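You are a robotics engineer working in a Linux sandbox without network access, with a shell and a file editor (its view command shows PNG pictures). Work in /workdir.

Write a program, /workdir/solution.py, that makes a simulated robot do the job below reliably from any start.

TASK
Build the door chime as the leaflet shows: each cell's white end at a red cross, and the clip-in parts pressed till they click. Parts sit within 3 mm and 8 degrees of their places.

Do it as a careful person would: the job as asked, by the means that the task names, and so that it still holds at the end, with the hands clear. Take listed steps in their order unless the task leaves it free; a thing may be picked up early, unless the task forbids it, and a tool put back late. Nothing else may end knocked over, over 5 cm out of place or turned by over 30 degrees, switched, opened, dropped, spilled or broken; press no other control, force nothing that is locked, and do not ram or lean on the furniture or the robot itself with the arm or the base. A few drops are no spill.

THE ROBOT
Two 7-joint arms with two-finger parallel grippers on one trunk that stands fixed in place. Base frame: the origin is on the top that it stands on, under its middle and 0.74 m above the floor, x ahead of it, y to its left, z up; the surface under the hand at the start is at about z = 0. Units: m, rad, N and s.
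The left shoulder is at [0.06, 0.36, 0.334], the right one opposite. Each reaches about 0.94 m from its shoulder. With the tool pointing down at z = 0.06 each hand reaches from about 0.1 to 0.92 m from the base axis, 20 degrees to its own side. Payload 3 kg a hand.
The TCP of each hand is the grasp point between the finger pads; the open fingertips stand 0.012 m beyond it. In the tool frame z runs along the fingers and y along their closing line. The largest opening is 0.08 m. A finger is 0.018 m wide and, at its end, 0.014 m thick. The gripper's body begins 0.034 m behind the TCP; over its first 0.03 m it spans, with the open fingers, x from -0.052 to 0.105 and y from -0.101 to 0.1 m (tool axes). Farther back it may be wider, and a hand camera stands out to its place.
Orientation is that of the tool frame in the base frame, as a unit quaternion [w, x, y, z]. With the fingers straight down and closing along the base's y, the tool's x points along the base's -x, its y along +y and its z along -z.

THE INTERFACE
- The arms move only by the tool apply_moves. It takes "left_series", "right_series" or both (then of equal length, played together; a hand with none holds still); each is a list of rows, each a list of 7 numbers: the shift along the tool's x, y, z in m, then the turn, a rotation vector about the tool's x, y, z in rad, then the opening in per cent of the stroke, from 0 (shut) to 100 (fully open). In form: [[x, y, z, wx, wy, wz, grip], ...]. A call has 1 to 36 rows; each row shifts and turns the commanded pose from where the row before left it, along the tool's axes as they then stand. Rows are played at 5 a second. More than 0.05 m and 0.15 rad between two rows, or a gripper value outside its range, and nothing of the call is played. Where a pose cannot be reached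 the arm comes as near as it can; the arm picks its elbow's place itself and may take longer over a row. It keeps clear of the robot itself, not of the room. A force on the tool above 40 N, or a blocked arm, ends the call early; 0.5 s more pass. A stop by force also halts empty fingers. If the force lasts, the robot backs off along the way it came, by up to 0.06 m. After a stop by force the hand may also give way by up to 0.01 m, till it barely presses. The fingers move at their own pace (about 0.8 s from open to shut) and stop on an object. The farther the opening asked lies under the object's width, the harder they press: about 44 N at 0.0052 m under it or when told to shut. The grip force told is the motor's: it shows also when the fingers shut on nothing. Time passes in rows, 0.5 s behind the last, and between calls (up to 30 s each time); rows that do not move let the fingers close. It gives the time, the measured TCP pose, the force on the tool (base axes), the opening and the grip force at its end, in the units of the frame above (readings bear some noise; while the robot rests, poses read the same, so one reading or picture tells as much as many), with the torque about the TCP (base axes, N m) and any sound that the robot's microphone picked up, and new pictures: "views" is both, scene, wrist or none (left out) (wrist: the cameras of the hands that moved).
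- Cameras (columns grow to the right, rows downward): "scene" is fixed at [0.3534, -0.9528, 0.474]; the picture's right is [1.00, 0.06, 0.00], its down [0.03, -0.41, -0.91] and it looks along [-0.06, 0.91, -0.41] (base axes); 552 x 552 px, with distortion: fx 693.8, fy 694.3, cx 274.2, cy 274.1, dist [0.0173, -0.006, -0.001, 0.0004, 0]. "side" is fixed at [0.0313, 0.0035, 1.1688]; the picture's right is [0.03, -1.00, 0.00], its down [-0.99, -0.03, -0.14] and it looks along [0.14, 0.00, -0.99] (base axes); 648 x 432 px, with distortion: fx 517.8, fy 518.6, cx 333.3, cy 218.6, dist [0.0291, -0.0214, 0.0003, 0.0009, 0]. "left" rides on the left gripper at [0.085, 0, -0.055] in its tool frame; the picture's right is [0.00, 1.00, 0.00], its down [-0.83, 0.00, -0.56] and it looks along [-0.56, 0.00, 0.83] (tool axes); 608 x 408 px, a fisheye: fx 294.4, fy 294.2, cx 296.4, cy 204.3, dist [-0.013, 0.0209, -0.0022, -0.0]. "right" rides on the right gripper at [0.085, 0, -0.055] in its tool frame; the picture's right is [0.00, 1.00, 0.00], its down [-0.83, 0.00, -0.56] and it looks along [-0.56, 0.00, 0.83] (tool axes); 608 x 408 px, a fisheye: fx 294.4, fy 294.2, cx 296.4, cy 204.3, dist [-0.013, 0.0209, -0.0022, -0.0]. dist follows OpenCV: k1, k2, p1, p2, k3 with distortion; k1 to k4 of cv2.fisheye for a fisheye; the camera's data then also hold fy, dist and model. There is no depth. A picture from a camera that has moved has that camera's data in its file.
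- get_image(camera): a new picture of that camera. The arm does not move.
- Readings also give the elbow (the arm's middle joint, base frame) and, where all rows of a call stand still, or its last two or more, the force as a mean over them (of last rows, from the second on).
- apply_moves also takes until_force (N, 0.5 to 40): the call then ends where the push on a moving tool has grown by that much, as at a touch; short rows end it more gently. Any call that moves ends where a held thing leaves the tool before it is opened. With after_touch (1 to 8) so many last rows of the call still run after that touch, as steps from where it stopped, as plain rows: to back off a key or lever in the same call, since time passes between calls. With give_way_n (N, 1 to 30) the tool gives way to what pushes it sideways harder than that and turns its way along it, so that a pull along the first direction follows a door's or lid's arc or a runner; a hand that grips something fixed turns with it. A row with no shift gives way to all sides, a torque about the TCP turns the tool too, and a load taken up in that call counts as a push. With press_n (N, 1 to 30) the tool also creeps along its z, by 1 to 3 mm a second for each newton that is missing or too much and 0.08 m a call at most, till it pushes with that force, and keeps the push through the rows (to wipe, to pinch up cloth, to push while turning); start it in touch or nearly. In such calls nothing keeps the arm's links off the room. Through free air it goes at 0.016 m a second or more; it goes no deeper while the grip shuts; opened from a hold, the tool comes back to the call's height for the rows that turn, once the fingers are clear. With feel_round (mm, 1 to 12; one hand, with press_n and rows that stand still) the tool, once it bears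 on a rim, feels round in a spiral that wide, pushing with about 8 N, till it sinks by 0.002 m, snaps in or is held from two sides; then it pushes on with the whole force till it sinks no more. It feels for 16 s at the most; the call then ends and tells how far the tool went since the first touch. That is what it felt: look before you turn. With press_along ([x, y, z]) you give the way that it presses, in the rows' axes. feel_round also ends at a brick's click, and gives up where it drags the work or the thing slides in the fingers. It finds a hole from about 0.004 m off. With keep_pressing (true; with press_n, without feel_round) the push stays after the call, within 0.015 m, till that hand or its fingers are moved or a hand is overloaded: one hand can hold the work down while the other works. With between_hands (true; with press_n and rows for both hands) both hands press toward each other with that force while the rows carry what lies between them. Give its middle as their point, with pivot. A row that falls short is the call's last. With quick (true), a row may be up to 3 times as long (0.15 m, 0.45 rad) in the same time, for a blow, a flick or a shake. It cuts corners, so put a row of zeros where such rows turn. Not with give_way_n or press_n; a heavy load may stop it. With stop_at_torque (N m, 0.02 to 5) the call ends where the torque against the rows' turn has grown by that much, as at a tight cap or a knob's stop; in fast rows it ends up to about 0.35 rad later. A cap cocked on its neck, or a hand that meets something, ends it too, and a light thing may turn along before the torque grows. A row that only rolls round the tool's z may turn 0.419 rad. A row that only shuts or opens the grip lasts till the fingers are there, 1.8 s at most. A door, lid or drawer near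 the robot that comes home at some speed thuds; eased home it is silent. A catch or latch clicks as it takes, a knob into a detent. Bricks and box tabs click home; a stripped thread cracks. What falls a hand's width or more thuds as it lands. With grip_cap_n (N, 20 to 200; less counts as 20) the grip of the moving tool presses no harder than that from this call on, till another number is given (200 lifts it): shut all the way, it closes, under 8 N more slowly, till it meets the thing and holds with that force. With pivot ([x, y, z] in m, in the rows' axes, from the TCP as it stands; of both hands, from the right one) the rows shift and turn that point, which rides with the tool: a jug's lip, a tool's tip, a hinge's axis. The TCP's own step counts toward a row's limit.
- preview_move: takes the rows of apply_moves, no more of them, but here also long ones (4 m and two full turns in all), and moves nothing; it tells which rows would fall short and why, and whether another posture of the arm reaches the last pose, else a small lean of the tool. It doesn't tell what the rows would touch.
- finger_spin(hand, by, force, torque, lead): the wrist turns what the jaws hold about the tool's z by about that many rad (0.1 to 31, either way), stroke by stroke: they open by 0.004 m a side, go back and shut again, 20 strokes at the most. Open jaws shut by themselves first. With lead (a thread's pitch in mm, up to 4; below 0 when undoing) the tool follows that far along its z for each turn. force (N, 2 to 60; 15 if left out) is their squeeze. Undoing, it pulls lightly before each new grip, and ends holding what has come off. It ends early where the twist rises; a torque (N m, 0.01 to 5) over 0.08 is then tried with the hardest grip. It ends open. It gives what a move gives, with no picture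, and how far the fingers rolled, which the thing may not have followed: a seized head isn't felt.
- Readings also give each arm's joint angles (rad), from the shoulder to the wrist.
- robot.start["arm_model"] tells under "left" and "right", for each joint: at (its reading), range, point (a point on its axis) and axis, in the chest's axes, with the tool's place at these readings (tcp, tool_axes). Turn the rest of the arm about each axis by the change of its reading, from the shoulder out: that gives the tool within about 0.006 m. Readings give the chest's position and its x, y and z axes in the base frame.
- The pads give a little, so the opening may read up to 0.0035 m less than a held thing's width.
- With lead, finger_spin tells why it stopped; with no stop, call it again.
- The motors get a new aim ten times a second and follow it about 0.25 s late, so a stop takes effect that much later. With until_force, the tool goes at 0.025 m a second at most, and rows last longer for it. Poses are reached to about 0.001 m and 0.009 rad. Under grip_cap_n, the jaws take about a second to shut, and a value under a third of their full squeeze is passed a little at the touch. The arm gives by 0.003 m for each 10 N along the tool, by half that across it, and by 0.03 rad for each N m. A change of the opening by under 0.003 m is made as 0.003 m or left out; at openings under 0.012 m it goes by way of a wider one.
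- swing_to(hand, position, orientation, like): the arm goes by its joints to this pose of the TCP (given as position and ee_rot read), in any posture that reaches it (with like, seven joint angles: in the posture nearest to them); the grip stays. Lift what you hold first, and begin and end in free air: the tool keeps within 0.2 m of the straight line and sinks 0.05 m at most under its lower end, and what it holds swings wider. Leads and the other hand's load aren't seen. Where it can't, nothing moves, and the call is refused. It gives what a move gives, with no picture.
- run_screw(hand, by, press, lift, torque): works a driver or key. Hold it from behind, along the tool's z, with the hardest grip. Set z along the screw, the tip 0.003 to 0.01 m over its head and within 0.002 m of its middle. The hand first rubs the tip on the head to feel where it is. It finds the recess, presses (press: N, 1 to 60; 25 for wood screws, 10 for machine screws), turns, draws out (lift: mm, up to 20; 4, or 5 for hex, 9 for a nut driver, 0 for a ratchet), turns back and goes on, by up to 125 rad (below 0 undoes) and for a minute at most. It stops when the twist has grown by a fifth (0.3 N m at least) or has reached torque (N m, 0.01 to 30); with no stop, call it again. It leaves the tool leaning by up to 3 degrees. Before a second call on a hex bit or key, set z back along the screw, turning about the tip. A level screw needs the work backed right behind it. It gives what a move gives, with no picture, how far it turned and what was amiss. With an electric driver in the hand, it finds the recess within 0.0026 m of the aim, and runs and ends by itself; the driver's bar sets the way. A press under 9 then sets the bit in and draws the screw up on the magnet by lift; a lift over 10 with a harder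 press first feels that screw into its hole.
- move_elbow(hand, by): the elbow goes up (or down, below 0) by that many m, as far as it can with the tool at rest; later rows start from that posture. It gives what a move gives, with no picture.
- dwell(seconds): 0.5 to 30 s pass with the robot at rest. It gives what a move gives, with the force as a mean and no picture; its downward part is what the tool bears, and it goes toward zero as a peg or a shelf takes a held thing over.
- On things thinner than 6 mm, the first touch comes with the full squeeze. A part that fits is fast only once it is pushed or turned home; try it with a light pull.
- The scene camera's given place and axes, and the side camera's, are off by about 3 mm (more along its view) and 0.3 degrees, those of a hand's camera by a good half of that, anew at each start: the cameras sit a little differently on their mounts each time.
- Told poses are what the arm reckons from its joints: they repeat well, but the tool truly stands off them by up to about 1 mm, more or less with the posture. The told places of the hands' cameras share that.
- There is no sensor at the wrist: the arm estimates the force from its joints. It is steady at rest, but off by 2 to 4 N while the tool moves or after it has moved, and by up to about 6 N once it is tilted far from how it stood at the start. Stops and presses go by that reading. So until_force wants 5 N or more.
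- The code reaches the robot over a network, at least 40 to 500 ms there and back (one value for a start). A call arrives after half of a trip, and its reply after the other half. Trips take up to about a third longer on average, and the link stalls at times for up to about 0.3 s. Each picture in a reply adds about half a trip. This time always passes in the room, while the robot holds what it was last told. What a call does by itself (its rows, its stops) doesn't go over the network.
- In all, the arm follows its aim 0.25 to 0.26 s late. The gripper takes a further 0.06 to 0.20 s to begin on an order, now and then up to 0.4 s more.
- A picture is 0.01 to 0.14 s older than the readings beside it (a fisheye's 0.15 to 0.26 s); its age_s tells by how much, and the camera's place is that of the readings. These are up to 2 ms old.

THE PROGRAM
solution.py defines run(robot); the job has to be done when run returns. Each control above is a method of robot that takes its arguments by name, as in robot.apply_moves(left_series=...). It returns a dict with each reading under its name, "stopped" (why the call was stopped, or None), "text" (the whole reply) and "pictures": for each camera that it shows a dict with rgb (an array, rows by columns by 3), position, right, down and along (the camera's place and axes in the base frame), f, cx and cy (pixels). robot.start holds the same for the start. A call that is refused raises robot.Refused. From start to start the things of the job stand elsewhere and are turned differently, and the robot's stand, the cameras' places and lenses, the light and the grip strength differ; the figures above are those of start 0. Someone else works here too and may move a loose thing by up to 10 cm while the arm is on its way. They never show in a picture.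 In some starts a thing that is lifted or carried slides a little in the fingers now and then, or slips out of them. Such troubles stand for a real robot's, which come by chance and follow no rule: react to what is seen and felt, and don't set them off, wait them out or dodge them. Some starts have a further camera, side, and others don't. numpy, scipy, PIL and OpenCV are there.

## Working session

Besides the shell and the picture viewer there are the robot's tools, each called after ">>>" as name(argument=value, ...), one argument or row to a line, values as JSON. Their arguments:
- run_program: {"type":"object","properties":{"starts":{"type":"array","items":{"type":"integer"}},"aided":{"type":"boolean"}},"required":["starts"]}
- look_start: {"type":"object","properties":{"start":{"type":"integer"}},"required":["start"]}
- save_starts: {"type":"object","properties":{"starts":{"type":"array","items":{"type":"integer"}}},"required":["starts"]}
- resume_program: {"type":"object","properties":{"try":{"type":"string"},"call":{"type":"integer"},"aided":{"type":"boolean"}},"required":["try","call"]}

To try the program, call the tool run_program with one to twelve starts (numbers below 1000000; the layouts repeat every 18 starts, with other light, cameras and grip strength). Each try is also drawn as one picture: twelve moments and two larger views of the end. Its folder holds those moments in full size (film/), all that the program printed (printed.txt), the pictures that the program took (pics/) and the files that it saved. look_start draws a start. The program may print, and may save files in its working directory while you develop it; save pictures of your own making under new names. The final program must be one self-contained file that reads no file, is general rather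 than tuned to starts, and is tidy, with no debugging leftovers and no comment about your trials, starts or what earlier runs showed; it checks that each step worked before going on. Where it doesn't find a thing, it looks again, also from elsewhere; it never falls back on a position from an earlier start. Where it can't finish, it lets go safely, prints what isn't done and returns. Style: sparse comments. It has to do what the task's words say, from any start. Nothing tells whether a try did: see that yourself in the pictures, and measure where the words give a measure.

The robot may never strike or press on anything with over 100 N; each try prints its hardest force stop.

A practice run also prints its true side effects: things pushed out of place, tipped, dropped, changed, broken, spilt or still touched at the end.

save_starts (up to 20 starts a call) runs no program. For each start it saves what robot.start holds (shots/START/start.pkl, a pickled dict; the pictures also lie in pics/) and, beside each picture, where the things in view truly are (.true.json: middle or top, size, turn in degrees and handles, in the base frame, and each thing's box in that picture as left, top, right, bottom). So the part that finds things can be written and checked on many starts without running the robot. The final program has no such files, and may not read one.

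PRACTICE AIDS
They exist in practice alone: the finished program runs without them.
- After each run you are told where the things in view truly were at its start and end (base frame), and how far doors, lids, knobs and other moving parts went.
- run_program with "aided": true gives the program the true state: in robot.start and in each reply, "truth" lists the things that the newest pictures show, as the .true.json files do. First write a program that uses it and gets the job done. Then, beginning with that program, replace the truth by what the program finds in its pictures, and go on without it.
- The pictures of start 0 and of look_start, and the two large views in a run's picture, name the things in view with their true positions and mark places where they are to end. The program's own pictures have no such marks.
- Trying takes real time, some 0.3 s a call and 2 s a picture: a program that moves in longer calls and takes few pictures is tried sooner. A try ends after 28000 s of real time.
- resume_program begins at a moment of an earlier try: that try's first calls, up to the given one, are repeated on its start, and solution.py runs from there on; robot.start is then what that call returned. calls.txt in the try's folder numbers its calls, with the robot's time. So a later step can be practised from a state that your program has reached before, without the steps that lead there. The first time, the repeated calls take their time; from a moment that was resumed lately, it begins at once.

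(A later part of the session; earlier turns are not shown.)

```bash
cd /workdir; cat src/h_bench.py; cat rp.py
```

```text
# ---------------------------------------------------------------- what is where

class Part:
    """A loose part. checked: seen from close by; sigma: how its pose may vary; jammed: it stands too high in its seat.

    in_hand: its pose in the holding tool's frame; shown: that pose as the hand's camera last had it."""

    def __init__(self, kind, pose, sigma=ON_TABLE):
        self.kind, self.pose, self.sigma = kind, pose, sigma
        self.checked, self.jammed, self.setbacks = False, False, 0
        self.in_hand = self.shown = None

    @property
    def centre(self):
        return apply(self.pose, self.kind.centre)

    @property
    def on_edge(self):
        """Whether it is a bar that stands upright, as in its rack."""
        return self.kind in BARS and self.pose[2, 2] > 0.9

    @property
    def fallen(self):
        return self.kind in BARS and not self.on_edge

    def headroom(self, tool):
        """How far a tool has to rise from that pose for its fingers to be clear of the part."""
        return max(RISE, apply(self.pose, self.kind.shape.corners)[:, 2].max() + 0.03 - tool[2, 3])

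    def distance(self, place):
        return bulk_box(self.kind.shape, self.pose).distances(place[None]).min()

    def overlaps(self, other):
        """Whether the two would fill the same space, so that one of them is a false sighting."""
        boxes, others = (Boxes.around(part.kind.shape.bounds, part.pose) for part in (self, other))
        return other is not self and other.kind not in BARS and boxes.gaps(others).min() < -5 * MM


def count_near(places, others, reach):
    """How many of the others lie within that reach of each place."""
    return np.sum([np.linalg.norm((places - other)[..., :2], axis=-1) < reach for other in others], 0)


def bulk_box(shape, pose, margin=0.0):
    return Boxes.around([(shape.corners.min(0), shape.corners.max(0))], pose, margin)


def leaflet_boxes(pose):
    """The leaflet's sloping front, its back, and the wall behind the table; before it is found, wherever these may be."""
    if pose is None:
        return Boxes.around([((0.42, -2, 0), (1.5, 2, 0.27)), ((0.69, -2, 0), (1.5, 2, 2))])
    slope = pose @ frame(axes=rot(np.arctan2(265, 145) * EX))
    return (Boxes.around([((-0.21, 0, -0.05), (0.21, 0.302, 0))], slope)
            + Boxes.around([((-0.21, 0.06, 0), (0.21, 0.195, 0.1)), ((-0.21, 0.1, 0), (0.21, 0.195, 0.17))], pose)
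            + Boxes.around([((0.11, -2, 0), (0.5, 2, 2))], frame(apply(pose, (0, 0.0965, 0)))))


def holder_boxes(part):
    """The tray under a cell, or the rack under a bar."""
    if part.kind is CELL:
        return Boxes.around([((-0.045, -0.02, -TRAY_FLOOR), (0.045, 0.02, 0.006))], part.pose)
    blocks = [((x - 0.009, -0.027, -RACK_FLOOR), (x + 0.009, 0.027, 0.009)) for x in (0.05, -0.05)]
    return Boxes.around(blocks + [((-0.05, -0.027, -RACK_FLOOR), (0.05, 0.027, 0))], part.pose)


class Bench:
    """All that is known about the things on the table."""

    def __init__(self, robot):
        self.arms = [Arm(robot, side) for side in ("left", "right")]
        self.plate = self.leaflet = self.free = self.last_aim = None
        self.last_seen, self.refuted, self.put_downs = {}, [], []
        self.loose, self.seated, self.holders = [], [], []
        self.clutter = [Boxes.around([((0.1, -2, 0), (1.5, 2, 0.06))])]

    def built(self):
        return [] if self.plate is None else [(PLATE, self.plate)] + [(kind.shape, self.plate @ seat) for kind, seat in self.seated]

    def scene(self, without=None):
        """The (shape, pose) of each known thing."""
        things = self.built() + [(part.kind.shape, part.pose) for part in self.loose if part is not without]
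        things += [(arm.held.kind.shape, arm.pose @ arm.held.in_hand) for arm in self.arms if arm.held and arm.held is not without]
        return things + ([] if self.leaflet is None else [(LEAFLET, self.leaflet)])

    def room(self, arm, without=None, planning=False):
        detail = bulk = sum(self.holders + self.clutter, Boxes.around([]))
        other = self.other(arm)
        things = [(shape, pose, 0.0) for shape, pose in self.built()]
        things += [(other.held.kind.shape, other.pose @ other.held.in_hand, 3 * MM)] if other.held else []
        things += [(part.kind.shape, part.pose, (1 if part.checked else 3) * MM) for part in self.loose if part is not without]
        for shape, pose, margin in things:
            detail, bulk = detail + Boxes.around(shape.bounds, pose, margin), bulk + bulk_box(shape, pose, margin)
        return Room(arm.chain, detail, bulk, leaflet_boxes(self.leaflet), other.chain.links(other.parking if planning else other.angles), planning)

    def other(self, arm):
        return self.arms[1 - self.arms.index(arm)]

    def arms_for(self, place):
        """The arms, the one that works more easily at that place first."""
        return sorted(self.arms, key=lambda arm: arm.strain(place) + 0.08 * arm.parked())

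    def spots(self, room, near):
        """Free places, well inside the table's edges, at which to put a part down: the handiest first, then two that suit both arms."""
        clearance = room.bulk.distances(self.free + 0.02 * EZ).min(1)
        usable = (clearance > 0.06) & (count_near(self.free, self.put_downs, 0.05) < 3)
        least, most = np.sort([arm.strain(self.free) for arm in self.arms], 0)
        cramped = 2 * np.maximum(0.2 - TRUNK.distances(self.free + 0.02 * EZ).min(1), 0) - np.minimum(clearance, 0.13)
        outlying = np.maximum(np.linalg.norm(self.free - self.plate[:3, 3], axis=1) - 0.38, 0)
        spots = []
        for count, costs in ((6, least + 0.4 * np.linalg.norm(self.free - near, axis=1)), (8, most)):
            for index in np.argsort(costs + 3 * cramped + 2 * outlying):
                if usable[index] and len(spots) < count and all(np.linalg.norm(self.free[index] - spot) > 0.12 for spot in spots):
                    spots.append(self.free[index])
        return spots

    def missing(self):
        """The kinds of which fewer parts are known than the chime has."""
        known = [part.kind for part in self.loose + [arm.held for arm in self.arms if arm.held]] + [kind for kind, _ in self.seated]
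        return [kind for kind, count in KIT.items() if known.count(kind) < count]

    def clearances(self, places, parts=()):
        """How far places on the table are from the robot, the leaflet, the plate and those parts; 0 if out of reach."""
        boxes = TRUNK + leaflet_boxes(self.leaflet) + bulk_box(PLATE, self.plate)
        boxes = sum([bulk_box(part.kind.shape, part.pose) for part in parts], boxes)
        near = (np.linalg.norm(places - self.plate[:3, 3], axis=-1) < 0.8) & (places[..., 0] > 0.03)
        clearances = np.zeros(near.shape)
        for box in range(len(boxes.centres)):
            distances = boxes[[box]].distances(places[near] * [1, 1, 0] + 0.01 * EZ)[:, 0]
            clearances[near] = np.minimum(clearances[near], distances) if box else distances
        return clearances

    def chart_table(self, views):
        """Finds the parts, what holds them, the other things that stand about, and the free places."""
        self.clutter = []
        self.notice_bars(views)
        self.notice(views)
        if self.missing():
            self.notice(views, loosely=True)
        self.holders = [holder_boxes(part) for part in self.loose if part.kind is CELL or part.on_edge]
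        chart = table_chart()
        wood, shown = bare(views, chart.points, [(LEAFLET, self.leaflet)])
        clearances = self.clearances(chart.points, self.loose)
        self.clutter = find_clutter(chart, shown & ~wood & (clearances > 0.015))
        under_parts = (clearances < 0.03) & (self.clearances(chart.points) > 0.03)
        free = chart.morph(chart.morph(wood | under_parts, cv2.MORPH_CLOSE, 0.024), cv2.MORPH_ERODE, 0.1)
        free &= (np.linalg.norm(chart.points - self.plate[:3, 3], axis=-1) < 0.62) & (chart.points[..., 0] > 0.1)
        self.free = chart.points[::10, ::10][free[::10, ::10]]

    def misleads(self, places):
        """Whether a closer look has twice found nothing there."""
        return count_near(places, self.refuted, 0.035) > 1

    def notice_bars(self, views):
        """Adds the bars that the views show standing side by side in their rack."""
        middle, reach = self.plate[:3, 3], 0.65
        for kind in (LONG_BAR, SHORT_BAR):
            chart = table_chart(RACK_FLOOR + 2 * kind.body[2])
            allowed = (self.clearances(chart.points, self.loose) > 0.02) & (np.linalg.norm(chart.points - middle, axis=-1) < reach)
            score, top = find_top(views, kind, chart, np.arange(0, 180, 1.5), [(LEAFLET, self.leaflet)], allowed)
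            if score > 0.35:
                self.loose.append(Part(kind, top @ under_top(kind)))
                middle, reach = top[:3, 3], 0.2

    def worth_a_look(self, places):
        """Where on the table a fallen bar may lie."""
        x, y, _ = np.moveaxis(places - self.plate[:3, 3], -1, 0)
        return (np.abs(y) < 0.66) & (x < 0.45) & (places[..., 0] > 0) & ~self.misleads(places)

    def notice_fallen_bar(self, view, kind, near):
        score, middle = spot_bar(view, kind, near, self.scene(), self.worth_a_look)
        note('spot', score, middle[:3, 3], np.arctan2(middle[1, 0], middle[0, 0]) / DEG)
        if score > 0.55:
            self.loose.append(Part(kind, flattened(kind, middle @ frame(-kind.centre)), ASKEW))

    def gone(self, view, part):
        points = apply(part.pose, part.kind.centre + part.kind.body * (np.indices((5, 5, 5)).reshape(3, -1).T - 2) / 3)
        sights, pixels = points - view.pose[:3, 3], view.project(points)
        depth, behind, _ = view.render(unit(sights), self.scene(part))
        seen = view.covers(pixels) & (behind != UNKNOWN) & (depth > np.linalg.norm(sights, axis=1))
        columns, rows = np.round(pixels[seen]).astype(int).T
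        own = np.isin(view.paints(LENIENT)[rows, columns], [*part.kind.shape.paint, *part.kind.hues])
        return seen.mean() > 0.7 and np.linalg.norm(sights[0]) < 0.45 and own.mean() < 0.04

    def on_plate(self, place):
        return bulk_box(PLATE, self.plate).distances(place[None] * [1, 1, 0] + MM * EZ).min() == 0

    def supports(self, kind, place):
        """The heights at which a part may lie there, each with how level it then lies."""
        foot = place[None] * [1, 1, 0]
        if self.on_plate(place):
            return [(floor, ASKEW) for floor in (2 * MM, PLATE_TOP + 3 * MM, PLATE_TOP + 15 * MM, PLATE_TOP + 30 * MM)]
        in_tray = kind is CELL and (not self.holders or any(holder.distances(foot).min() == 0 for holder in self.holders))
        return [(TRAY_FLOOR * in_tray, ON_TABLE), (4 * MM, ASKEW)]

    def recognise(self, views, paint, place, without=None):
        """The sighting of a part of that paint which explains the views best, or None."""
        sightings = []
        for kind in [kind for kind in KIT if kind.paint == paint]:
            for floor, sigma in self.supports(kind, place):
                if not any(sighting.kind is kind and sighting.quality > 0.7 for sighting in sightings):
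                    sighting = identify(views, kind, place, self.scene(without), floor, sigma, without and without.pose)
                    sightings += [sighting] if sighting and sighting.good() else []
        return max(sightings, key=lambda sighting: sighting.worth, default=None)

    def notice(self, views, anything=False, loosely=False):
        """Forgets the parts that the views show to be gone, and adds those that they show anew: the missing ones, or any.

        loosely: it goes by all the paints that a part may seem to have, as it does for one that is lost."""
        def wanted():
            return [kind for kind in KIT if kind not in BARS and (anything or kind in self.missing())]
        self.loose = [part for part in self.loose if part.kind in BARS or not any(self.gone(view, part) for view in views)]
        hints, tried = [], []
        for view in views if wanted() else []:
            expected = view.expected(self.scene())
            for kind in wanted():
                ways = [([kind.paint], STRICT), (np.unique(kind.shape.paint), STRICT), (kind.hues, LENIENT)]
                for way in ways if loosely or kind in self.last_seen else ways[:1]:
                    hints += [(distance, place, kind.paint, view) for distance, place in blobs(view, kind, expected, *way)]
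        for distance, place, paint, view in sorted(hints, key=lambda hint: (hint[2] == GREY, hint[0])):
            afar = bool(distance > 0.25)
            taken = [TRUNK] + afar * self.clutter + [bulk_box(part.kind.shape, part.pose, 7 * MM) for part in self.loose
                                                     if paint in (part.kind.paint, GREY) or (afar and part.on_edge)]
            if (paint not in [kind.paint for kind in wanted()] or np.linalg.norm(place - self.plate[:3, 3]) > 0.7 or self.misleads(place)
                    or any(boxes.distances(place[None]).min() < 5 * MM for boxes in taken)
                    or any(seen is view and np.linalg.norm(place - other) < 0.01 for other, seen in tried)):
                continue
            tried.append((place, view))
            sighting = self.recognise([view], paint, place)
            if sighting and (paint in [kind.paint for kind in self.missing()] or (sighting.sigma is ON_TABLE and sighting.quality > 0.7)):
                self.loose.append(Part(sighting.kind, sighting.pose, sighting.sigma))
"""rebuild the bench of a real run at view n"""
from dev import *
import types,sys,time
st=pickle.load(open('shots/0/start.pkl','rb'))
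def rebuild(d,n):
    b=Builder(types.SimpleNamespace(start=st))
    views=[loadv(f'{d}/v{i:03d}.pkl') for i in range(8)]
    v14=loadv(f'{d}/v014.pkl'); b.plate,b.leaflet=v14.d['plate'],v14.d['leaflet']
    for a in b.arms: a.angles=a.parking; a.pose=a.chain.links(a.parking)[7]
    b.chart_table(views)
    v=loadv(f'{d}/v{n:03d}.pkl'); b.plate=v.d['plate']
    b.loose=[Part(KINDS[k],p) for k,p in v.d['loose']]; b.seated=[(KINDS[k],s) for k,s in v.d['seated']]
    b.allows=lambda arm,tool,m: hand_boxes(.03).carried(np.array([shifted(tool,h*EZ-m*way_out(tool)) for h in (0,.025,.05)])).gaps(TRUNK).min()>.023
    return b
if __name__=='__main__':
    b=rebuild(sys.argv[1],int(sys.argv[2]))
    for p in b.loose: print(p.kind.name,(p.centre*1e3).round(),up_axis(p.pose),np.arctan2(p.pose[1,0],p.pose[0,0])/DEG)
    for c in b.clutter: print('clutter',c.centres*1e3,c.halves*1e3)
    kind,place=b.steps_left()[0]; part=[p for p in b.loose if p.kind is kind][0]; part.checked=True
    for easy in (True,False):
        t=time.process_time(); pl=Planner(b,part,easy=easy); m=pl.toward(place)
        print('spots',[(s[:2]*1e3).round().tolist() for s in pl.spots])
        print(easy,m and (m.arm.side,(part.pose@m.grip.pose)[:3].round(3),m.pose[:3,3]*1e3,m.seat is not None),'seatings',[(x.arm.side,x.grip.across) for x in pl.last_moves],len(pl.reached),sum(pl.reached.values()),time.process_time()-t)
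```

```bash
cd /workdir; export OMP_NUM_THREADS=1; python tcrop.py "bar mount" 030s148:108,109; sed -n 275,296p src/j_work.py
```

```text
        return arm.rise(part.headroom(arm.pose), opening, look)

    def carry(self, arm, pose):
        """Brings the held part over a pose, and gives the view there."""
        self.last_aim = (arm, pose @ inverse(arm.held.in_hand))
        return self.go(arm, self.last_aim[1], RISE)

    def put(self, arm, pose, opening):
        part = arm.held
        self.carry(arm, pose)
        goal = pose @ inverse(part.in_hand)
        arm.lower(goal)
        note('put', step_between(goal, arm.pose))
        as_planned = arm.pose[2, 3] - goal[2, 3] < 3 * MM
        if arm.pose[2, 3] - goal[2, 3] > 12 * MM or (part.on_edge and not as_planned):
            raise Trouble(f"the {part.kind.name} met something on its way down")
        self.let_go(arm, opening)
        part.pose, part.sigma, part.checked = levelled(part.kind, part.pose, pose), ON_TABLE, as_planned and not part.fallen

    def hand_over(self, giver, move):
        """The move's arm takes a bar by its faces out of the hand that holds it by its edges."""
        taker, part, kind, side = move.arm, giver.held, giver.held.kind, np.sign(giver.chain.base[1, 3])
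```

View /workdir/v/a.png

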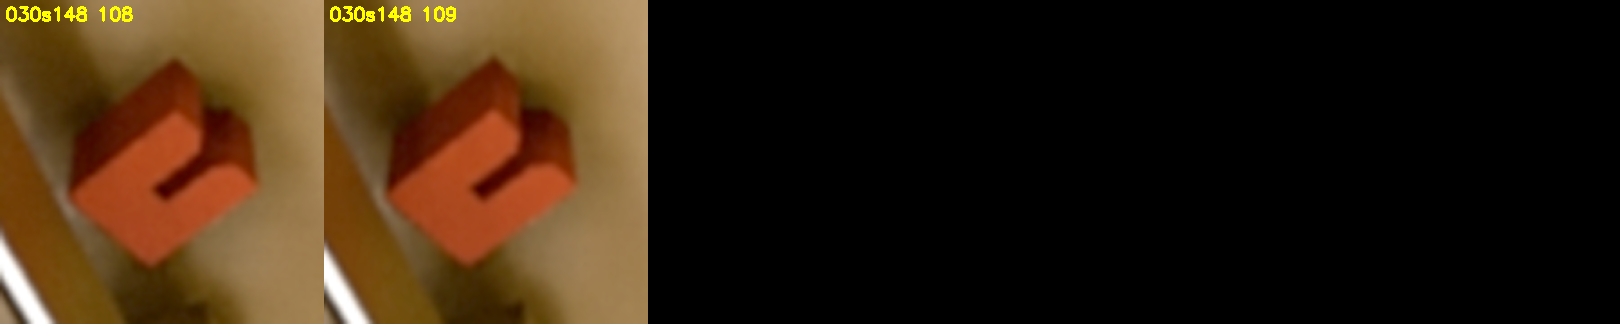

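```bash
cd /workdir; export OMP_NUM_THREADS=1; timeout 400 python rp.py runs/030_start148 108; cat src/e_room.py; sed -n 1,131p src/b_models.py
```

```text
long tone bar [448. 304.  19.] [0. 0. 1.] 89.99999999999999
short tone bar [500. 304.  19.] [0. 0. 1.] 89.99999999999999
bar mount [520. 300.   8.] [1. 0. 0.] 106.12109918849895
clutter [[  46. -697.   27.]] [[18. 21. 27.]]
clutter [[130.22 749.07  58.06]] [[ 38.7  102.22  58.06]]
clutter [[ 153.02 -701.73   40.93]] [[83.35 27.28 40.93]]
clutter [[ 259.  -699.    31.5]] [[21.  21.  31.5]]
clutter [[267.59 737.73  31.51]] [[21.01 26.97 31.51]]
clutter [[ 313.3  -690.9    18.81]] [[12.54 13.49 18.81]]
clutter [[313.  734.   19.5]] [[13.  22.  19.5]]
clutter [[ 341.  -698.    22.5]] [[15.  20.  22.5]]
clutter [[356.93 736.17  30.82]] [[25.27 20.54 30.82]]
clutter [[ 390.   -701.     23.94]] [[15.96 23.02 23.94]]
clutter [[399.6  735.2   30.67]] [[21.08 20.44 30.67]]
clutter [[ 440. -700.   33.]] [[26. 22. 33.]]
clutter [[565.92 740.    41.9 ]] [[137.91  27.93  41.9 ]]
clutter [[ 482. -703.   24.]] [[23. 16. 24.]]
clutter [[ 609.  -705.    40.5]] [[27.  93.  40.5]]
clutter [[ 739.  -570.    61.5]] [[44.  41.  61.5]]
spots [[630.0, 280.0], [330.0, 260.0], [350.0, 400.0], [330.0, -240.0], [450.0, 540.0], [650.0, 400.0], [510.0, -20.0], [350.0, -360.0]]
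True None seatings [('left', array([1., 0., 0.])), ('right', array([1., 0., 0.])), ('left', array([-1., -0., -0.])), ('right', array([-1., -0., -0.])), ('left', array([1., 0., 0.])), ('right', array([1., 0., 0.])), ('left', array([-1., -0., -0.])), ('right', array([-1., -0., -0.]))] 4 4 7.504810958999997
spots [[630.0, 280.0], [330.0, 260.0], [350.0, 400.0], [330.0, -240.0], [450.0, 540.0], [650.0, 400.0], [510.0, -20.0], [350.0, -360.0]]
False None seatings [('left', array([1., 0., 0.])), ('right', array([1., 0., 0.])), ('left', array([-1., -0., -0.])), ('right', array([-1., -0., -0.])), ('left', array([1., 0., 0.])), ('right', array([1., 0., 0.])), ('left', array([-1., -0., -0.])), ('right', array([-1., -0., -0.]))] 4 4 1.6638899299999963


# ---------------------------------------------------------------- keeping clear of things

class Boxes:
    """Oriented boxes: their centres, their axes (as rows) and their half sizes."""

    def __init__(self, centres, axes, halves):
        self.centres, self.axes, self.halves = centres, axes, halves

    @staticmethod
    def around(bounds, pose=np.eye(4), margin=0.0):
        bounds = np.array(bounds, float).reshape(-1, 2, 3)
        return Boxes(apply(pose, bounds.mean(1)), np.tile(pose[:3, :3].T, (len(bounds), 1, 1)), np.ptp(bounds, axis=1) / 2 + margin)

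    def __add__(self, other):
        return Boxes(np.r_[self.centres, other.centres], np.r_[self.axes, other.axes], np.r_[self.halves, other.halves])

    def __getitem__(self, which):
        return Boxes(self.centres[which], self.axes[which], self.halves[which])

    def carried(self, poses):
        """The boxes at each of the poses, one set after the other."""
        turns = poses[:, :3, :3].transpose(0, 2, 1)
        return Boxes((self.centres @ turns + poses[:, None, :3, 3]).reshape(-1, 3),
                     (self.axes @ turns[:, None]).reshape(-1, 3, 3), np.tile(self.halves, (len(poses), 1)))

    def distances(self, points):
        local = points @ self.axes.reshape(-1, 3).T - np.einsum("mij,mj->mi", self.axes, self.centres).ravel()
        return np.linalg.norm(np.maximum(np.abs(local).reshape(len(points), -1, 3) - self.halves, 0), axis=-1)

    def lowest(self, up=EZ):
        return self.centres @ up - np.sum(np.abs(self.axes @ up) * self.halves, 1)

    def gaps(self, other):
        """For each box, a lower bound on its distance from the other boxes, up to 4 cm."""
        gaps = np.full(len(self.centres), 0.04)
        near = other.distances(self.centres) - np.linalg.norm(self.halves, axis=1)[:, None] < 0.04
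        mine, theirs = np.nonzero(near)
        a, b = self[mine], other[theirs]
        axes = np.concatenate([a.axes, b.axes, unit(np.cross(a.axes[:, :, None], b.axes[:, None]) + 1e-6).reshape(-1, 9, 3)], 1)
        reach = sum(np.abs(axes @ boxes.axes.transpose(0, 2, 1)) @ boxes.halves[..., None] for boxes in (a, b))
        np.minimum.at(gaps, mine, (np.abs(axes @ (b.centres - a.centres)[..., None]) - reach).max(1)[:, 0])
        return gaps


@functools.lru_cache(64)
def hand_boxes(opening):
    half = opening / 2 / MM
    bounds = [((-30, -104, -105), (30, 104, -34)), ((-52, -18, -82), (0, 18, -44)),
              ((0, -20, -88), (75, 20, -55)), ((70, -22, -85), (99, 22, -49))]
    for side in (1, -1):
        for width, inner, outer, back, tip in ((9, 0, 14.2, 4, 12.3), (9.5, 0, 17, -3, 4), (11, 0, 22, -13, -3), (12, 3, 29, -34, -13)):
            bounds.append(((-width, side * (half + inner), back), (width, side * (half + outer), tip)))
    return Boxes.around(np.array(bounds) * MM)


# The arm as spheres: link (from the shoulder out), place on that link, radius.
SPHERES = np.array([
    (0, 0, -80, 0, 62), (0, 0, -30, 0, 62), (0, 0, 0, -120, 62), (0, 0, 0, -170, 62),
    (1, 0, 0, 30, 62), (1, 0, 0, 80, 62), (1, 0, -120, 0, 62), (1, 0, -170, 0, 62),
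    (2, 0, 0, -60, 55), (2, 0, 0, -100, 62), (2, 80, 60, 0, 57), (2, 80, 20, 0, 57),
    (3, 0, 0, 20, 57), (3, 0, 0, 60, 57), (3, -80, 95, 0, 62), (3, -80, 60, 0, 57),
    (4, 0, 0, -220, 62), (4, 0, 50, -180, 52), (4, 0, 80, -130, 38), (4, 0, 88, -70, 38), (4, 0, 35, 0, 58), (4, 0, 75, 0, 58),
    (5, 0, 0, 0, 60), (5, 85, 30, 0, 52), (5, 85, -10, 0, 52), (6, 0, 0, 75, 48), (6, 42, 42, 80, 28), (6, 42, -42, 80, 28)])
SPHERE_LINKS, RADII = SPHERES[:, 0], SPHERES[:, 4] * MM


def column(place, radius, height):
    spoke = Boxes.around([((-radius, -0.414 * radius, 0), (radius, 0.414 * radius, height))])
    return spoke.carried(np.array([frame(place, yawed(yaw)) for yaw in np.radians([0, 45, 90, 135])]))


TRUNK = Boxes.around([((-0.15, -0.028, 0.084), (0.066, 0.028, 0.1)), ((-0.025, -0.025, 0), (0.025, 0.025, 1.2))]
                     + [((-0.1, y - 0.095, 0), (0.075, y + 0.095, 0.06)) for y in (0.36, -0.36)])
TRUNK = sum([column((0.06, y, 0), *size) for y in (0.36, -0.36) for size in ((0.078, 0.06), (0.066, 0.14))], TRUNK + column((0, 0, 0), 0.047, 0.07))


def spheres(links):
    links = links[:, SPHERE_LINKS]
    return np.einsum("nsij,sj->nsi", links[..., :3, :3], SPHERES[:, 1:4] * MM) + links[..., :3, 3]


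def way_out(pose):
    """The way in which a tool gets into the open: up, or away from an arm's base where it is close to one."""
    away = min((pose[:3, 3] - (0.06, y, pose[2, 3]) for y in (0.36, -0.36)), key=np.linalg.norm)
    return unit(unit(away) + 0.4 * EZ) if np.linalg.norm(away) < 0.23 and pose[2, 3] < 0.25 else EZ


class Room:
    """What one arm has to keep clear of: small things in detail and in bulk, large things, and the other arm.

    A plan keeps more in hand than the move needs: slack at the joints' ends, and spare room round the links."""

    def __init__(self, chain, detail, bulk, large, other_links, planning):
        self.chain, self.other = chain, spheres(other_links[None])[0]
        self.slack, self.spare = (0.07, 0.01) if planning else (0.035, 0.006)
        large = large + TRUNK + hand_boxes(0.08)[:4].carried(other_links[None, 7])
        large = Boxes(large.centres, large.axes, large.halves + 5 * MM)
        self.detail, self.bulk = detail + large, bulk + large

    def tool_gaps(self, tools, boxes):
        boxes = boxes.carried(tools)
        return np.minimum(boxes.gaps(self.detail), boxes.lowest()).reshape(len(tools), -1).min(1)

    def arm_gaps(self, angles, hand):
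        """For each posture, the spare room between the links and things, and between the arm and the robot itself."""
        links = self.chain.links(angles)
        centres, count = spheres(links), len(angles)
        outer, inner = SPHERE_LINKS >= 2, SPHERE_LINKS <= 1
        moving = centres[:, outer]
        things = np.minimum(self.bulk.distances(moving.reshape(-1, 3)).min(1).reshape(count, -1), moving[..., 2]) - RADII[outer]
        other = np.linalg.norm(centres[:, 4:, None] - self.other, axis=-1) - RADII[4:, None] - RADII - 0.01
        own = np.linalg.norm(centres[:, -10:, None] - centres[:, None, inner], axis=-1) - RADII[-10:, None] - RADII[inner]
        around = np.concatenate([centres[:, inner], np.broadcast_to(self.other, centres.shape)], 1)
        local = (around - links[:, None, 7, :3, 3]) @ links[:, 7, :3, :3]
        tool = hand.distances(local.reshape(-1, 3)).min(1).reshape(count, -1) - np.r_[RADII[inner], RADII]
        robot = np.min([gaps.reshape(count, -1).min(1) for gaps in (other, own, tool)], 0)
        return np.c_[things.min(1), robot] - self.spare


# ---------------------------------------------------------------- the kit and the hand (sizes in mm)

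# Each paint as seen on a top face and on a side face, with the picture balanced on the table's wood.
COLOURS = {
    "unknown": ((128, 128, 128), (128, 128, 128)), "wood": ((170, 130, 80), (95, 68, 34)),
    "mat": ((50, 80, 56), (25, 50, 28)), "white": ((225, 215, 192), (135, 116, 90)),
    "grey": ((86, 88, 90), (42, 32, 25)), "black": ((34, 31, 32), (27, 18, 7)),
    "red": ((188, 58, 24), (102, 26, 3)), "green": ((37, 123, 54), (21, 62, 11)),
    "yellow": ((218, 167, 18), (146, 104, 3)), "blue": ((27, 83, 163), (24, 45, 82)),
    "copper": ((185, 84, 17), (118, 48, 3)), "brass": ((200, 150, 25), (120, 75, 12)),
    "steel": ((175, 165, 160), (108, 78, 34)),
}
PAINTS = list(COLOURS)
LOOKALIKES = {"yellow": "brass", "green": "mat", "red": "copper"}
UNKNOWN, WOOD, MAT, WHITE, GREY = range(5)
SHADES = np.array(list(COLOURS.values()), float)
CAMERA = frame((0.085, 0, -0.055), rot(-34.3 * DEG * EY) @ rot(90 * DEG * EZ))
FINGERTIP = 12.3 * MM
PLATE_TOP = 7 * MM
RACK_FLOOR, TRAY_FLOOR = 6 * MM, 4 * MM


def pocket(u, v, half_u, half_v, rim=6.0, lined=True):
    prisms = []
    for side in (1, -1):
        profile = [(0, 0), (2.6, 0), (2.6, rim), (1.5, rim), (0, rim - 1.5)]
        prisms.append(Prism([(v + side * (half_v + out), z) for out, z in profile], 0, about(half_u + 2.6, u), "white"))
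        prisms.append(Prism([(z, u + side * (half_u + out)) for out, z in profile], 1, about(half_v + 2.6, v), "white"))
    return prisms + lined * [block(about(half_u, u), about(half_v, v), (0, rim - 1.5), "grey", solid=False)]


def plate_shape():
    arc = [(112 + 8 * np.cos(angle), 84 + 8 * np.sin(angle)) for angle in np.radians([0, 30, 60, 90])]
    half = arc + [(-x, y) for x, y in arc[::-1]]
    prisms = [Prism(half + [(-x, -y) for x, y in half], 2, (-3, 0), "white"),
              block(about(142), about(107), (-7, -5), "mat", traced=False, solid=False),
              block(about(7, 83), about(4.6), (0, 27), "white"), block(about(4, 83), about(2.5), (27, 36), "white")]
    for u, v, half_u, half_v in [(-79, 0, 12, 30), (-27, 0, 12, 30), (19, 0, 7, 24), (0, 77, 31, 10), (0, -77, 42, 10)]:
        prisms += pocket(u, v, half_u + 0.3, half_v + 0.3)
    for side in (1, -1):
        prisms += pocket(side * 46.9, 50, 8.3, 9.3) + pocket(side * 55.2, -50, 8.3, 9.3) + pocket(83, side * 21, 25.5, 13.3, 9.0, False)
        prisms += [block(about(3, side * u), about(5, v), (0, 18), "white") for u, v in ((89, 50), (104, -50))]
        prisms += [block(about(0.5, 83 + end), about(5, side * 21), (8, 18), "steel", traced=False) for end in (26.4, -26.4)]
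        for u, half_u, half_v, paint in ((15, 6.9, 1.8, "red"), (15, 1.8, 6.9, "red"), (-15, 6, 1.8, "black")):
            prisms.append(block(about(half_u, 83 + side * u), about(half_v, side * 21), (0, 0.05), paint, solid=False))
    return Shape(prisms)


def hand_shape(opening):
    """The hand with some margin, as it hides things from its own camera."""
    half = opening / 2 / MM
    prisms = [block(about(27), about(104), (-110, -32), "unknown")]
    for side in (1, -1):
        prisms.append(block(about(10.5), (side * (half - 1), side * (half + 15)), (-6.5, 14), "unknown"))
        shank = [(side * (half + y), z) for y, z in ((2, -5), (16, 2), (29, -24), (29, -34), (8, -34))]
        prisms.append(Prism(shank, 0, about(12), "unknown"))
    return Shape(prisms)


class Kind:
    """A sort of part. Its origin is the middle of its underside as it sits in the chime.

    body: the half sizes of the box in which the fingers take it; rests: the axes that may point up, the likeliest
    first; seat_grip: the closing axis and the height of the grasp point for putting it in; let_go: how far above
    its seat it is released; foot: a second box by which it can be taken."""

    def __init__(self, name, prisms, paint, body, rests, seat_grip, bevel=0.0, reversible=True, clips=True, let_go=0.0, foot=None):
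        self.name, self.shape, self.paint, self.clips = name, Shape(prisms, bevel), PAINTS.index(paint), clips
        self.hues = [self.paint, PAINTS.index(LOOKALIKES.get(paint, paint))]
        self.body = np.array(body) * MM
        self.centre = self.body[2] * EZ
        self.rests, self.seat_axis, self.seat_height = rests, seat_grip[0], seat_grip[1] * MM
        self.let_go = let_go * MM
        self.top = max(high[2] for low, high in self.shape.bounds if low[1] < 14 * MM and high[1] > -14 * MM)
        self.twins = [np.eye(4)] + reversible * [frame(axes=yawed(np.pi))]
        self.foot = foot and Kind(name, prisms, paint, foot, rests, seat_grip)

    def resting(self, up, yaw, place, floor=0.0):
        """Its pose with that axis up and its centre over the place."""
        along = EX if abs(up[0]) < 0.5 else EY
        axes = yawed(yaw, np.array([along, np.cross(up, along), up]))
        height = floor + self.centre @ up - (self.shape.corners @ up).min()
        return frame(np.r_[place[:2], height] - axes @ self.centre, axes)


def resonator(name, half):
    prisms = [block(about(half), about(10), (0, 34), "grey"), rod(1, (22, 0), 7.5, about(10.05), "black", solid=False)]
    return Kind(name, prisms, "grey", (half, 10, 17), (EY, EZ, EX, -EZ), (1, 26), 0.85)


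def tone_bar(name, half, paint):
    return Kind(name, [block(about(half), about(1.5), (0, 26), paint)], paint, (half, 1.5, 13), (EY,), (1, 30), clips=False, let_go=6)


COIL = Kind("coil", [block(about(12), about(30), (0, 6.6), "black"), rod(1, (20, 0), 11.4, about(22), "copper"),
                     block(about(11.8), (22, 26), (6.6, 32.5), "black"), block(about(11.8), (-26, -22), (6.6, 32.5), "black"),
                     rod(1, (20, 0), 2.3, about(42), "steel", 8, traced=False)],
            "copper", (12, 26, 16.25), (EX, EZ, -EZ), (0, 24), foot=(12, 30, 3.3))
TERMINAL = Kind("terminal block", [block(about(7), about(24), (0, 20), "green")]
                + [rod(2, (0, y), 3.7, (20, 22), "steel", 10, traced=False) for y in (-15, 0, 15)],
                "green", (7, 24, 11), (EX, EZ, -EZ, EY), (0, 20.5), 0.5)
CELL = Kind("cell", [rod(0, (0, 13), 13, (-24.6, 11.5), "blue", 24), rod(0, (0, 13), 13, (11.5, 24.3), "white", 24)],
            "blue", (25, 13, 13), (EZ, EX, -EX), (0, 32), 0.5, reversible=False, clips=False)
STRAP = Kind("strap", [block(about(9), (side * 2.8, side * 32), (0, 12), "yellow") for side in (1, -1)]
             + [block((side * 4.3, side * 9), about(2.8), (0, 12), "yellow") for side in (1, -1)],
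             "yellow", (9, 32, 6), (EZ, EX, EY), (0, 14.5), 0.4)
MOUNT = Kind("bar mount", [block(about(8), about(9), (0, 11), "red")]
             + [Prism([(side * y, z) for y, z in ((1.75, 11), (9, 11), (9, 23), (3.75, 23), (1.75, 21))], 0, about(8), "red")
                for side in (1, -1)],
             "red", (8, 9, 11.5), (EX, EZ, EY, -EZ), (0, 21))
SHORT_RESONATOR, LONG_RESONATOR = resonator("short resonator", 31), resonator("long resonator", 42)
SHORT_BAR, LONG_BAR = tone_bar("short tone bar", 85, "steel"), tone_bar("long tone bar", 100, "brass")
BARS = (SHORT_BAR, LONG_BAR)
PLATE = plate_shape()
# Only the screws, the slot and the sound hole tell top from underside: each block's height, and lines on its faces
# as start, end and the step to the plain face beside them.
SOUND_HOLES = (34, [((0, y, 22), (0, y, 27), (1.4 * y, 0, 0)) for y in (10, -10)])
MARKS = {TERMINAL: (20, [((0, -17, 20), (0, 17, 20), (-5, 0, 0))]), SHORT_RESONATOR: SOUND_HOLES, LONG_RESONATOR: SOUND_HOLES,
         MOUNT: (23, [((-5, 0, 23), (5, 0, 23), (0, 6.4, 0))] + [((x, 0, 14), (x, 0, 20), (0, -0.65 * x, 0)) for x in (8, -8)])}
LEAFLET = Shape([Prism([(0, 0), (193, 0), (145, 265)], 0, about(210), "unknown")])

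# The leaflet's steps in order: the part, its place on the plate and its turn there.
STEPS = [(kind, frame(np.array(place) * MM, yawed(turn))) for kind, place, turn in [
    (COIL, (-79, 0, 0), 0), (COIL, (-27, 0, 0), 0), (TERMINAL, (19, 0, 0), 0),
    (CELL, (83, 21, 0), 0), (CELL, (83, -21, 0), np.pi), (STRAP, (83, 0, 27), 0),
    (LONG_RESONATOR, (0, -77, 0), 0), (SHORT_RESONATOR, (0, 77, 0), 0),
    (MOUNT, (55.2, -50, 0), 0), (MOUNT, (-55.2, -50, 0), 0), (MOUNT, (46.9, 50, 0), 0), (MOUNT, (-46.9, 50, 0), 0),
    (LONG_BAR, (0, -50, 11), 0), (SHORT_BAR, (0, 50, 11), 0)]]
KIT = collections.Counter(kind for kind, _ in STEPS)
```

```bash
cd /workdir; export OMP_NUM_THREADS=1; python show2.py 030s148:107,108,109,110
```

```text
(no output)
```

View /workdir/v/a.png

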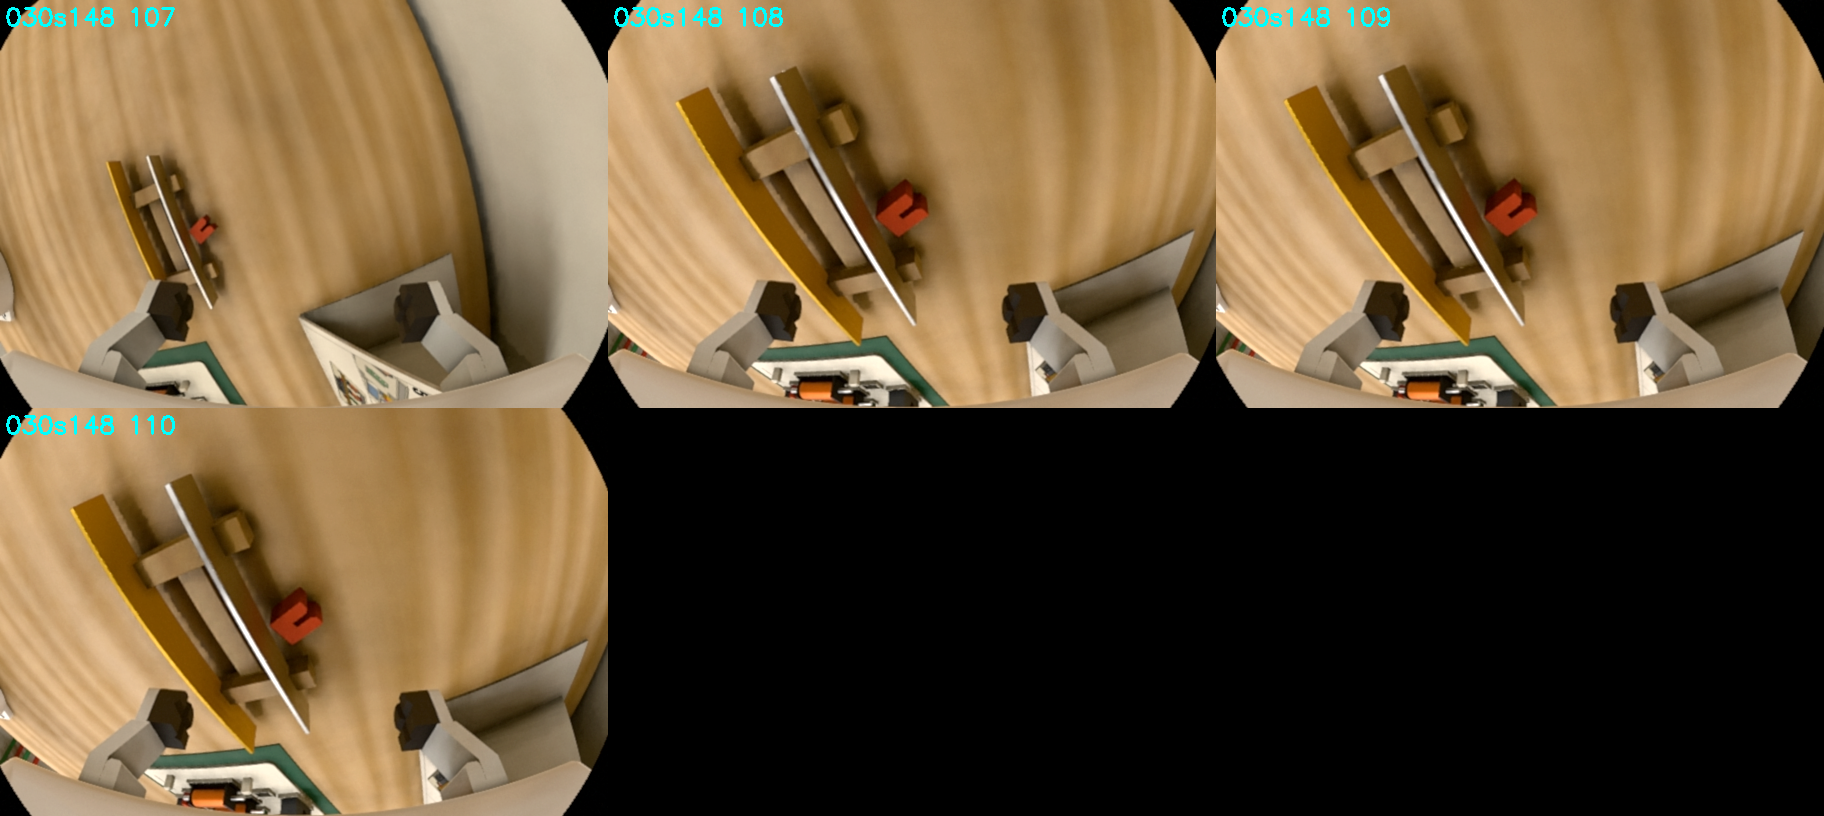

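```bash
cd /workdir; export OMP_NUM_THREADS=1; cat > /tmp/rk.py <<'E'
import sys; sys.path.insert(0,'/workdir')
from dev import *
from rp import rebuild
v=loadv('runs/030_start148/v108.pkl')
bars=[(KINDS[k],p) for k,p in v.d['loose'] if KINDS[k] in BARS]
print([p[:3,3] for k,p in bars])
mid=bars[0][1].copy(); mid[:3,3]=(bars[0][1][:3,3]+bars[1][1][:3,3])/2; mid[2,3]=0
print([a for a in dir(v) if not a.startswith('_')])
img=v.rgb if hasattr(v,'rgb') else None
outs=[]
for z in (0.006,0.015):
    xs=np.arange(-110,110,0.3)*MM; ys=np.arange(-70,70,0.3)*MM
    P=np.stack(np.broadcast_arrays(xs[None],ys[:,None],z),-1)
    px=v.project(apply(mid,P.reshape(-1,3))).reshape(len(ys),len(xs),2).astype(np.float32)
    o=cv2.remap(np.asarray(img).astype(np.uint8),px[...,0],px[...,1],cv2.INTER_LINEAR).copy()
    for y in range(-60,61,10):
        r=int((y+70)/0.3); cv2.line(o,(0,r),(20,r),(0,255,255)); cv2.putText(o,str(y),(22,r+4),0,0.4,(0,255,255)); cv2.line(o,(355,r),(375,r),(0,255,255))
    for x in range(-100,101,10):
        c=int((x+110)/0.3); cv2.line(o,(c,0),(c,15),(0,255,255)); cv2.putText(o,str(x),(c-10,28),0,0.35,(0,255,255))
    outs.append(o)
cv2.imwrite('v/a.png',np.hstack(outs)[...,::-1])
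E
python /tmp/rk.py
```

```text
[array([0.45, 0.3 , 0.01]), array([0.5 , 0.3 , 0.01])]
['bend', 'centre', 'covers', 'd', 'dist', 'expected', 'focal', 'hand', 'image', 'levels', 'mount', 'paints', 'pose', 'project', 'rays', 'render', 'render_over', 'sample', 'tool', 'wood']Traceback (most recent call last):
  File "/tmp/rk.py", line 15, in <module>
    o=cv2.remap(np.asarray(img).astype(np.uint8),px[...,0],px[...,1],cv2.INTER_LINEAR).copy()
                ~~~~~~~~~~~~~~~~~~~~~~^^^^^^^^^^
TypeError: int() argument must be a string, a bytes-like object or a real number, not 'NoneType'
```

View /workdir/v/a.png

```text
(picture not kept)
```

```bash
cd /workdir; export OMP_NUM_THREADS=1; sed -i "s/img=v.rgb if hasattr(v,'rgb') else None/img=np.clip(v.image,0,255)/" /tmp/rk.py; python /tmp/rk.py
```

```text
[array([0.45, 0.3 , 0.01]), array([0.5 , 0.3 , 0.01])]
['bend', 'centre', 'covers', 'd', 'dist', 'expected', 'focal', 'hand', 'image', 'levels', 'mount', 'paints', 'pose', 'project', 'rays', 'render', 'render_over', 'sample', 'tool', 'wood']
```

View /workdir/v/a.png

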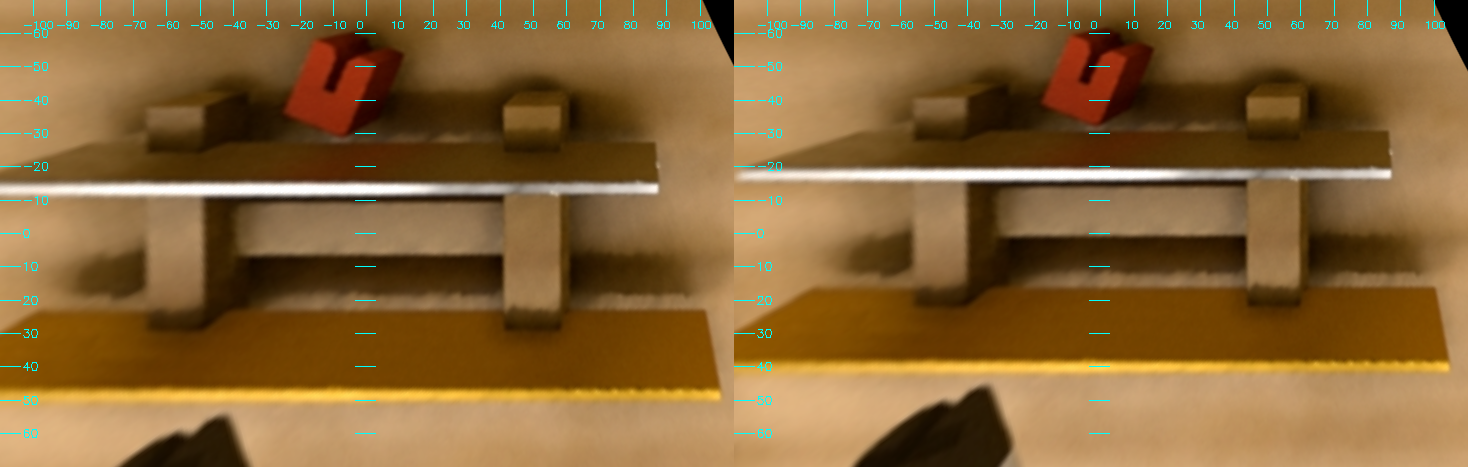

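```bash
cd /workdir; export OMP_NUM_THREADS=1; python - <<'E'
from ed import sub
sub('h_bench.py','''def holder_boxes(part):
    """The tray under a cell, or the rack under a bar."""''','''def holder_boxes(part, loose):
    """The tray under a cell, or the rack under a bar: two cross pieces, and the spine between it and the other bar."""''')
sub('h_bench.py','''    blocks = [((x - 0.009, -0.027, -RACK_FLOOR), (x + 0.009, 0.027, 0.009)) for x in (0.05, -0.05)]
    return Boxes.around(blocks + [((-0.05, -0.027, -RACK_FLOOR), (0.05, 0.027, 0))], part.pose)''','''    inward = np.sign(sum(apply(inverse(part.pose), bar.centre)[1] for bar in loose if bar.on_edge and bar is not part))
    pieces = [((x - 0.009, 0.005 * inward - 0.023, -RACK_FLOOR), (x + 0.009, 0.005 * inward + 0.023, 0.009)) for x in (0.05, -0.05)]
    return Boxes.around(pieces + [((-0.05, 0.016 * inward, -RACK_FLOOR), (0.05, 0.036 * inward, 0))], part.pose)''')
sub('h_bench.py','[holder_boxes(part) for part','[holder_boxes(part, self.loose) for part')
E
grep -n holder_boxes *.py | grep -v solution.py; ./build.sh exp/log.py; timeout 400 python rp.py runs/030_start148 108 | grep -v clutter; for d in runs/030_* runs/029* runs/028*; do echo $d $(stat -c '%w | %y' $d | cut -c12-19,50-58) $(ls -l --time-style=full-iso $d/v000.pkl $d/log.txt $d/calls.txt | awk '{print substr($7,1,8)}'); done
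```

```text
pt.py:10:    b.holders=[holder_boxes(p) for p in parts if p.kind in(CELL,*BARS)]; b.clutter=[]
2507 solution.py
long tone bar [448. 304.  19.] [0. 0. 1.] 89.99999999999999
short tone bar [500. 304.  19.] [0. 0. 1.] 89.99999999999999
bar mount [520. 300.   8.] [1. 0. 0.] 106.12109918849895
spots [[630.0, 300.0], [330.0, 260.0], [350.0, 400.0], [330.0, -240.0], [450.0, 540.0], [610.0, 420.0], [510.0, -20.0], [350.0, -360.0]]
True ('left', array([[ 0.93,  0.13, -0.34,  0.52],
       [ 0.12, -0.99, -0.04,  0.3 ],
       [-0.34,  0.  , -0.94,  0.02]]), array([624.25, 290.04,   8.  ]), False) seatings [('left', array([1., 0., 0.])), ('right', array([1., 0., 0.])), ('left', array([-1., -0., -0.])), ('right', array([-1., -0., -0.])), ('left', array([1., 0., 0.])), ('right', array([1., 0., 0.])), ('left', array([-1., -0., -0.])), ('right', array([-1., -0., -0.]))] 22 11 0.580279534999999
spots [[630.0, 300.0], [330.0, 260.0], [350.0, 400.0], [330.0, -240.0], [450.0, 540.0], [610.0, 420.0], [510.0, -20.0], [350.0, -360.0]]
False ('left', array([[ 0.93,  0.13, -0.34,  0.52],
       [ 0.12, -0.99, -0.04,  0.3 ],
       [-0.34,  0.  , -0.94,  0.02]]), array([624.25, 290.04,   8.  ]), False) seatings [('left', array([1., 0., 0.])), ('right', array([1., 0., 0.])), ('left', array([-1., -0., -0.])), ('right', array([-1., -0., -0.])), ('left', array([1., 0., 0.])), ('right', array([1., 0., 0.])), ('left', array([-1., -0., -0.])), ('right', array([-1., -0., -0.]))] 22 11 0.31802883699999995
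runs/030_start138 20:06:4721:15:24. 00:00:00 21:14:04 20:07:13
runs/030_start139 20:07:1521:14:37. 00:00:00 21:13:14 20:07:38
runs/030_start140 20:07:1821:11:10. 00:00:00 21:10:00 20:07:44
runs/030_start141 20:06:4721:16:39. 00:00:00 21:15:17 20:07:12
runs/030_start142 20:06:2121:21:32. 00:00:00 21:19:34 20:06:39
runs/030_start143 20:06:2021:12:44. 00:00:00 21:11:34 20:06:43
runs/030_start144 20:06:4722:54:10. 00:00:00 22:51:19 20:07:08
runs/030_start145 20:07:1821:17:58. 00:00:00 21:16:42 20:07:36
runs/030_start146 20:06:4621:10:18. 00:00:00 21:08:48 20:07:09
runs/030_start147 20:07:1721:15:08. 00:00:00 21:13:45 20:07:40
runs/030_start148 20:06:2021:09:39. 00:00:00 21:07:38 20:06:44
runs/030_start149 20:06:2021:21:23. 00:00:00 21:19:26 20:06:44
runs/029_start3 19:17:4019:30:09. 00:00:00 19:29:56
runs/028_start126 17:21:3818:47:15. 00:00:00 18:45:44 17:22:04
runs/028_start127 17:21:0718:30:52. 00:00:00 18:28:57 17:21:33
runs/028_start128 17:21:4218:31:38. 00:00:00 18:29:50 17:22:09
runs/028_start129 17:22:1819:02:17. 00:00:00 19:00:06 17:22:50
runs/028_start130 17:21:0918:27:28. 00:00:00 18:25:11 17:21:38
runs/028_start131 17:22:1418:44:15. 00:00:00 18:42:39 17:22:40
runs/028_start132 17:22:1819:01:49. 00:00:00 18:58:33 17:22:46
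runs/028_start133 17:21:0918:18:54. 00:00:00 18:17:51 17:21:39
runs/028_start134 17:21:4118:47:11. 00:00:00 18:45:46 17:22:10
runs/028_start135 17:22:1418:51:34. 00:00:00 18:49:31 17:22:43
runs/028_start136 17:21:3918:34:24. 00:00:00 18:32:35 17:22:06
runs/028_start137 17:21:0718:41:22. 00:00:00 18:39:50 17:21:37
ls: cannot access 'runs/029_start3/v000.pkl': No such file or directory
```

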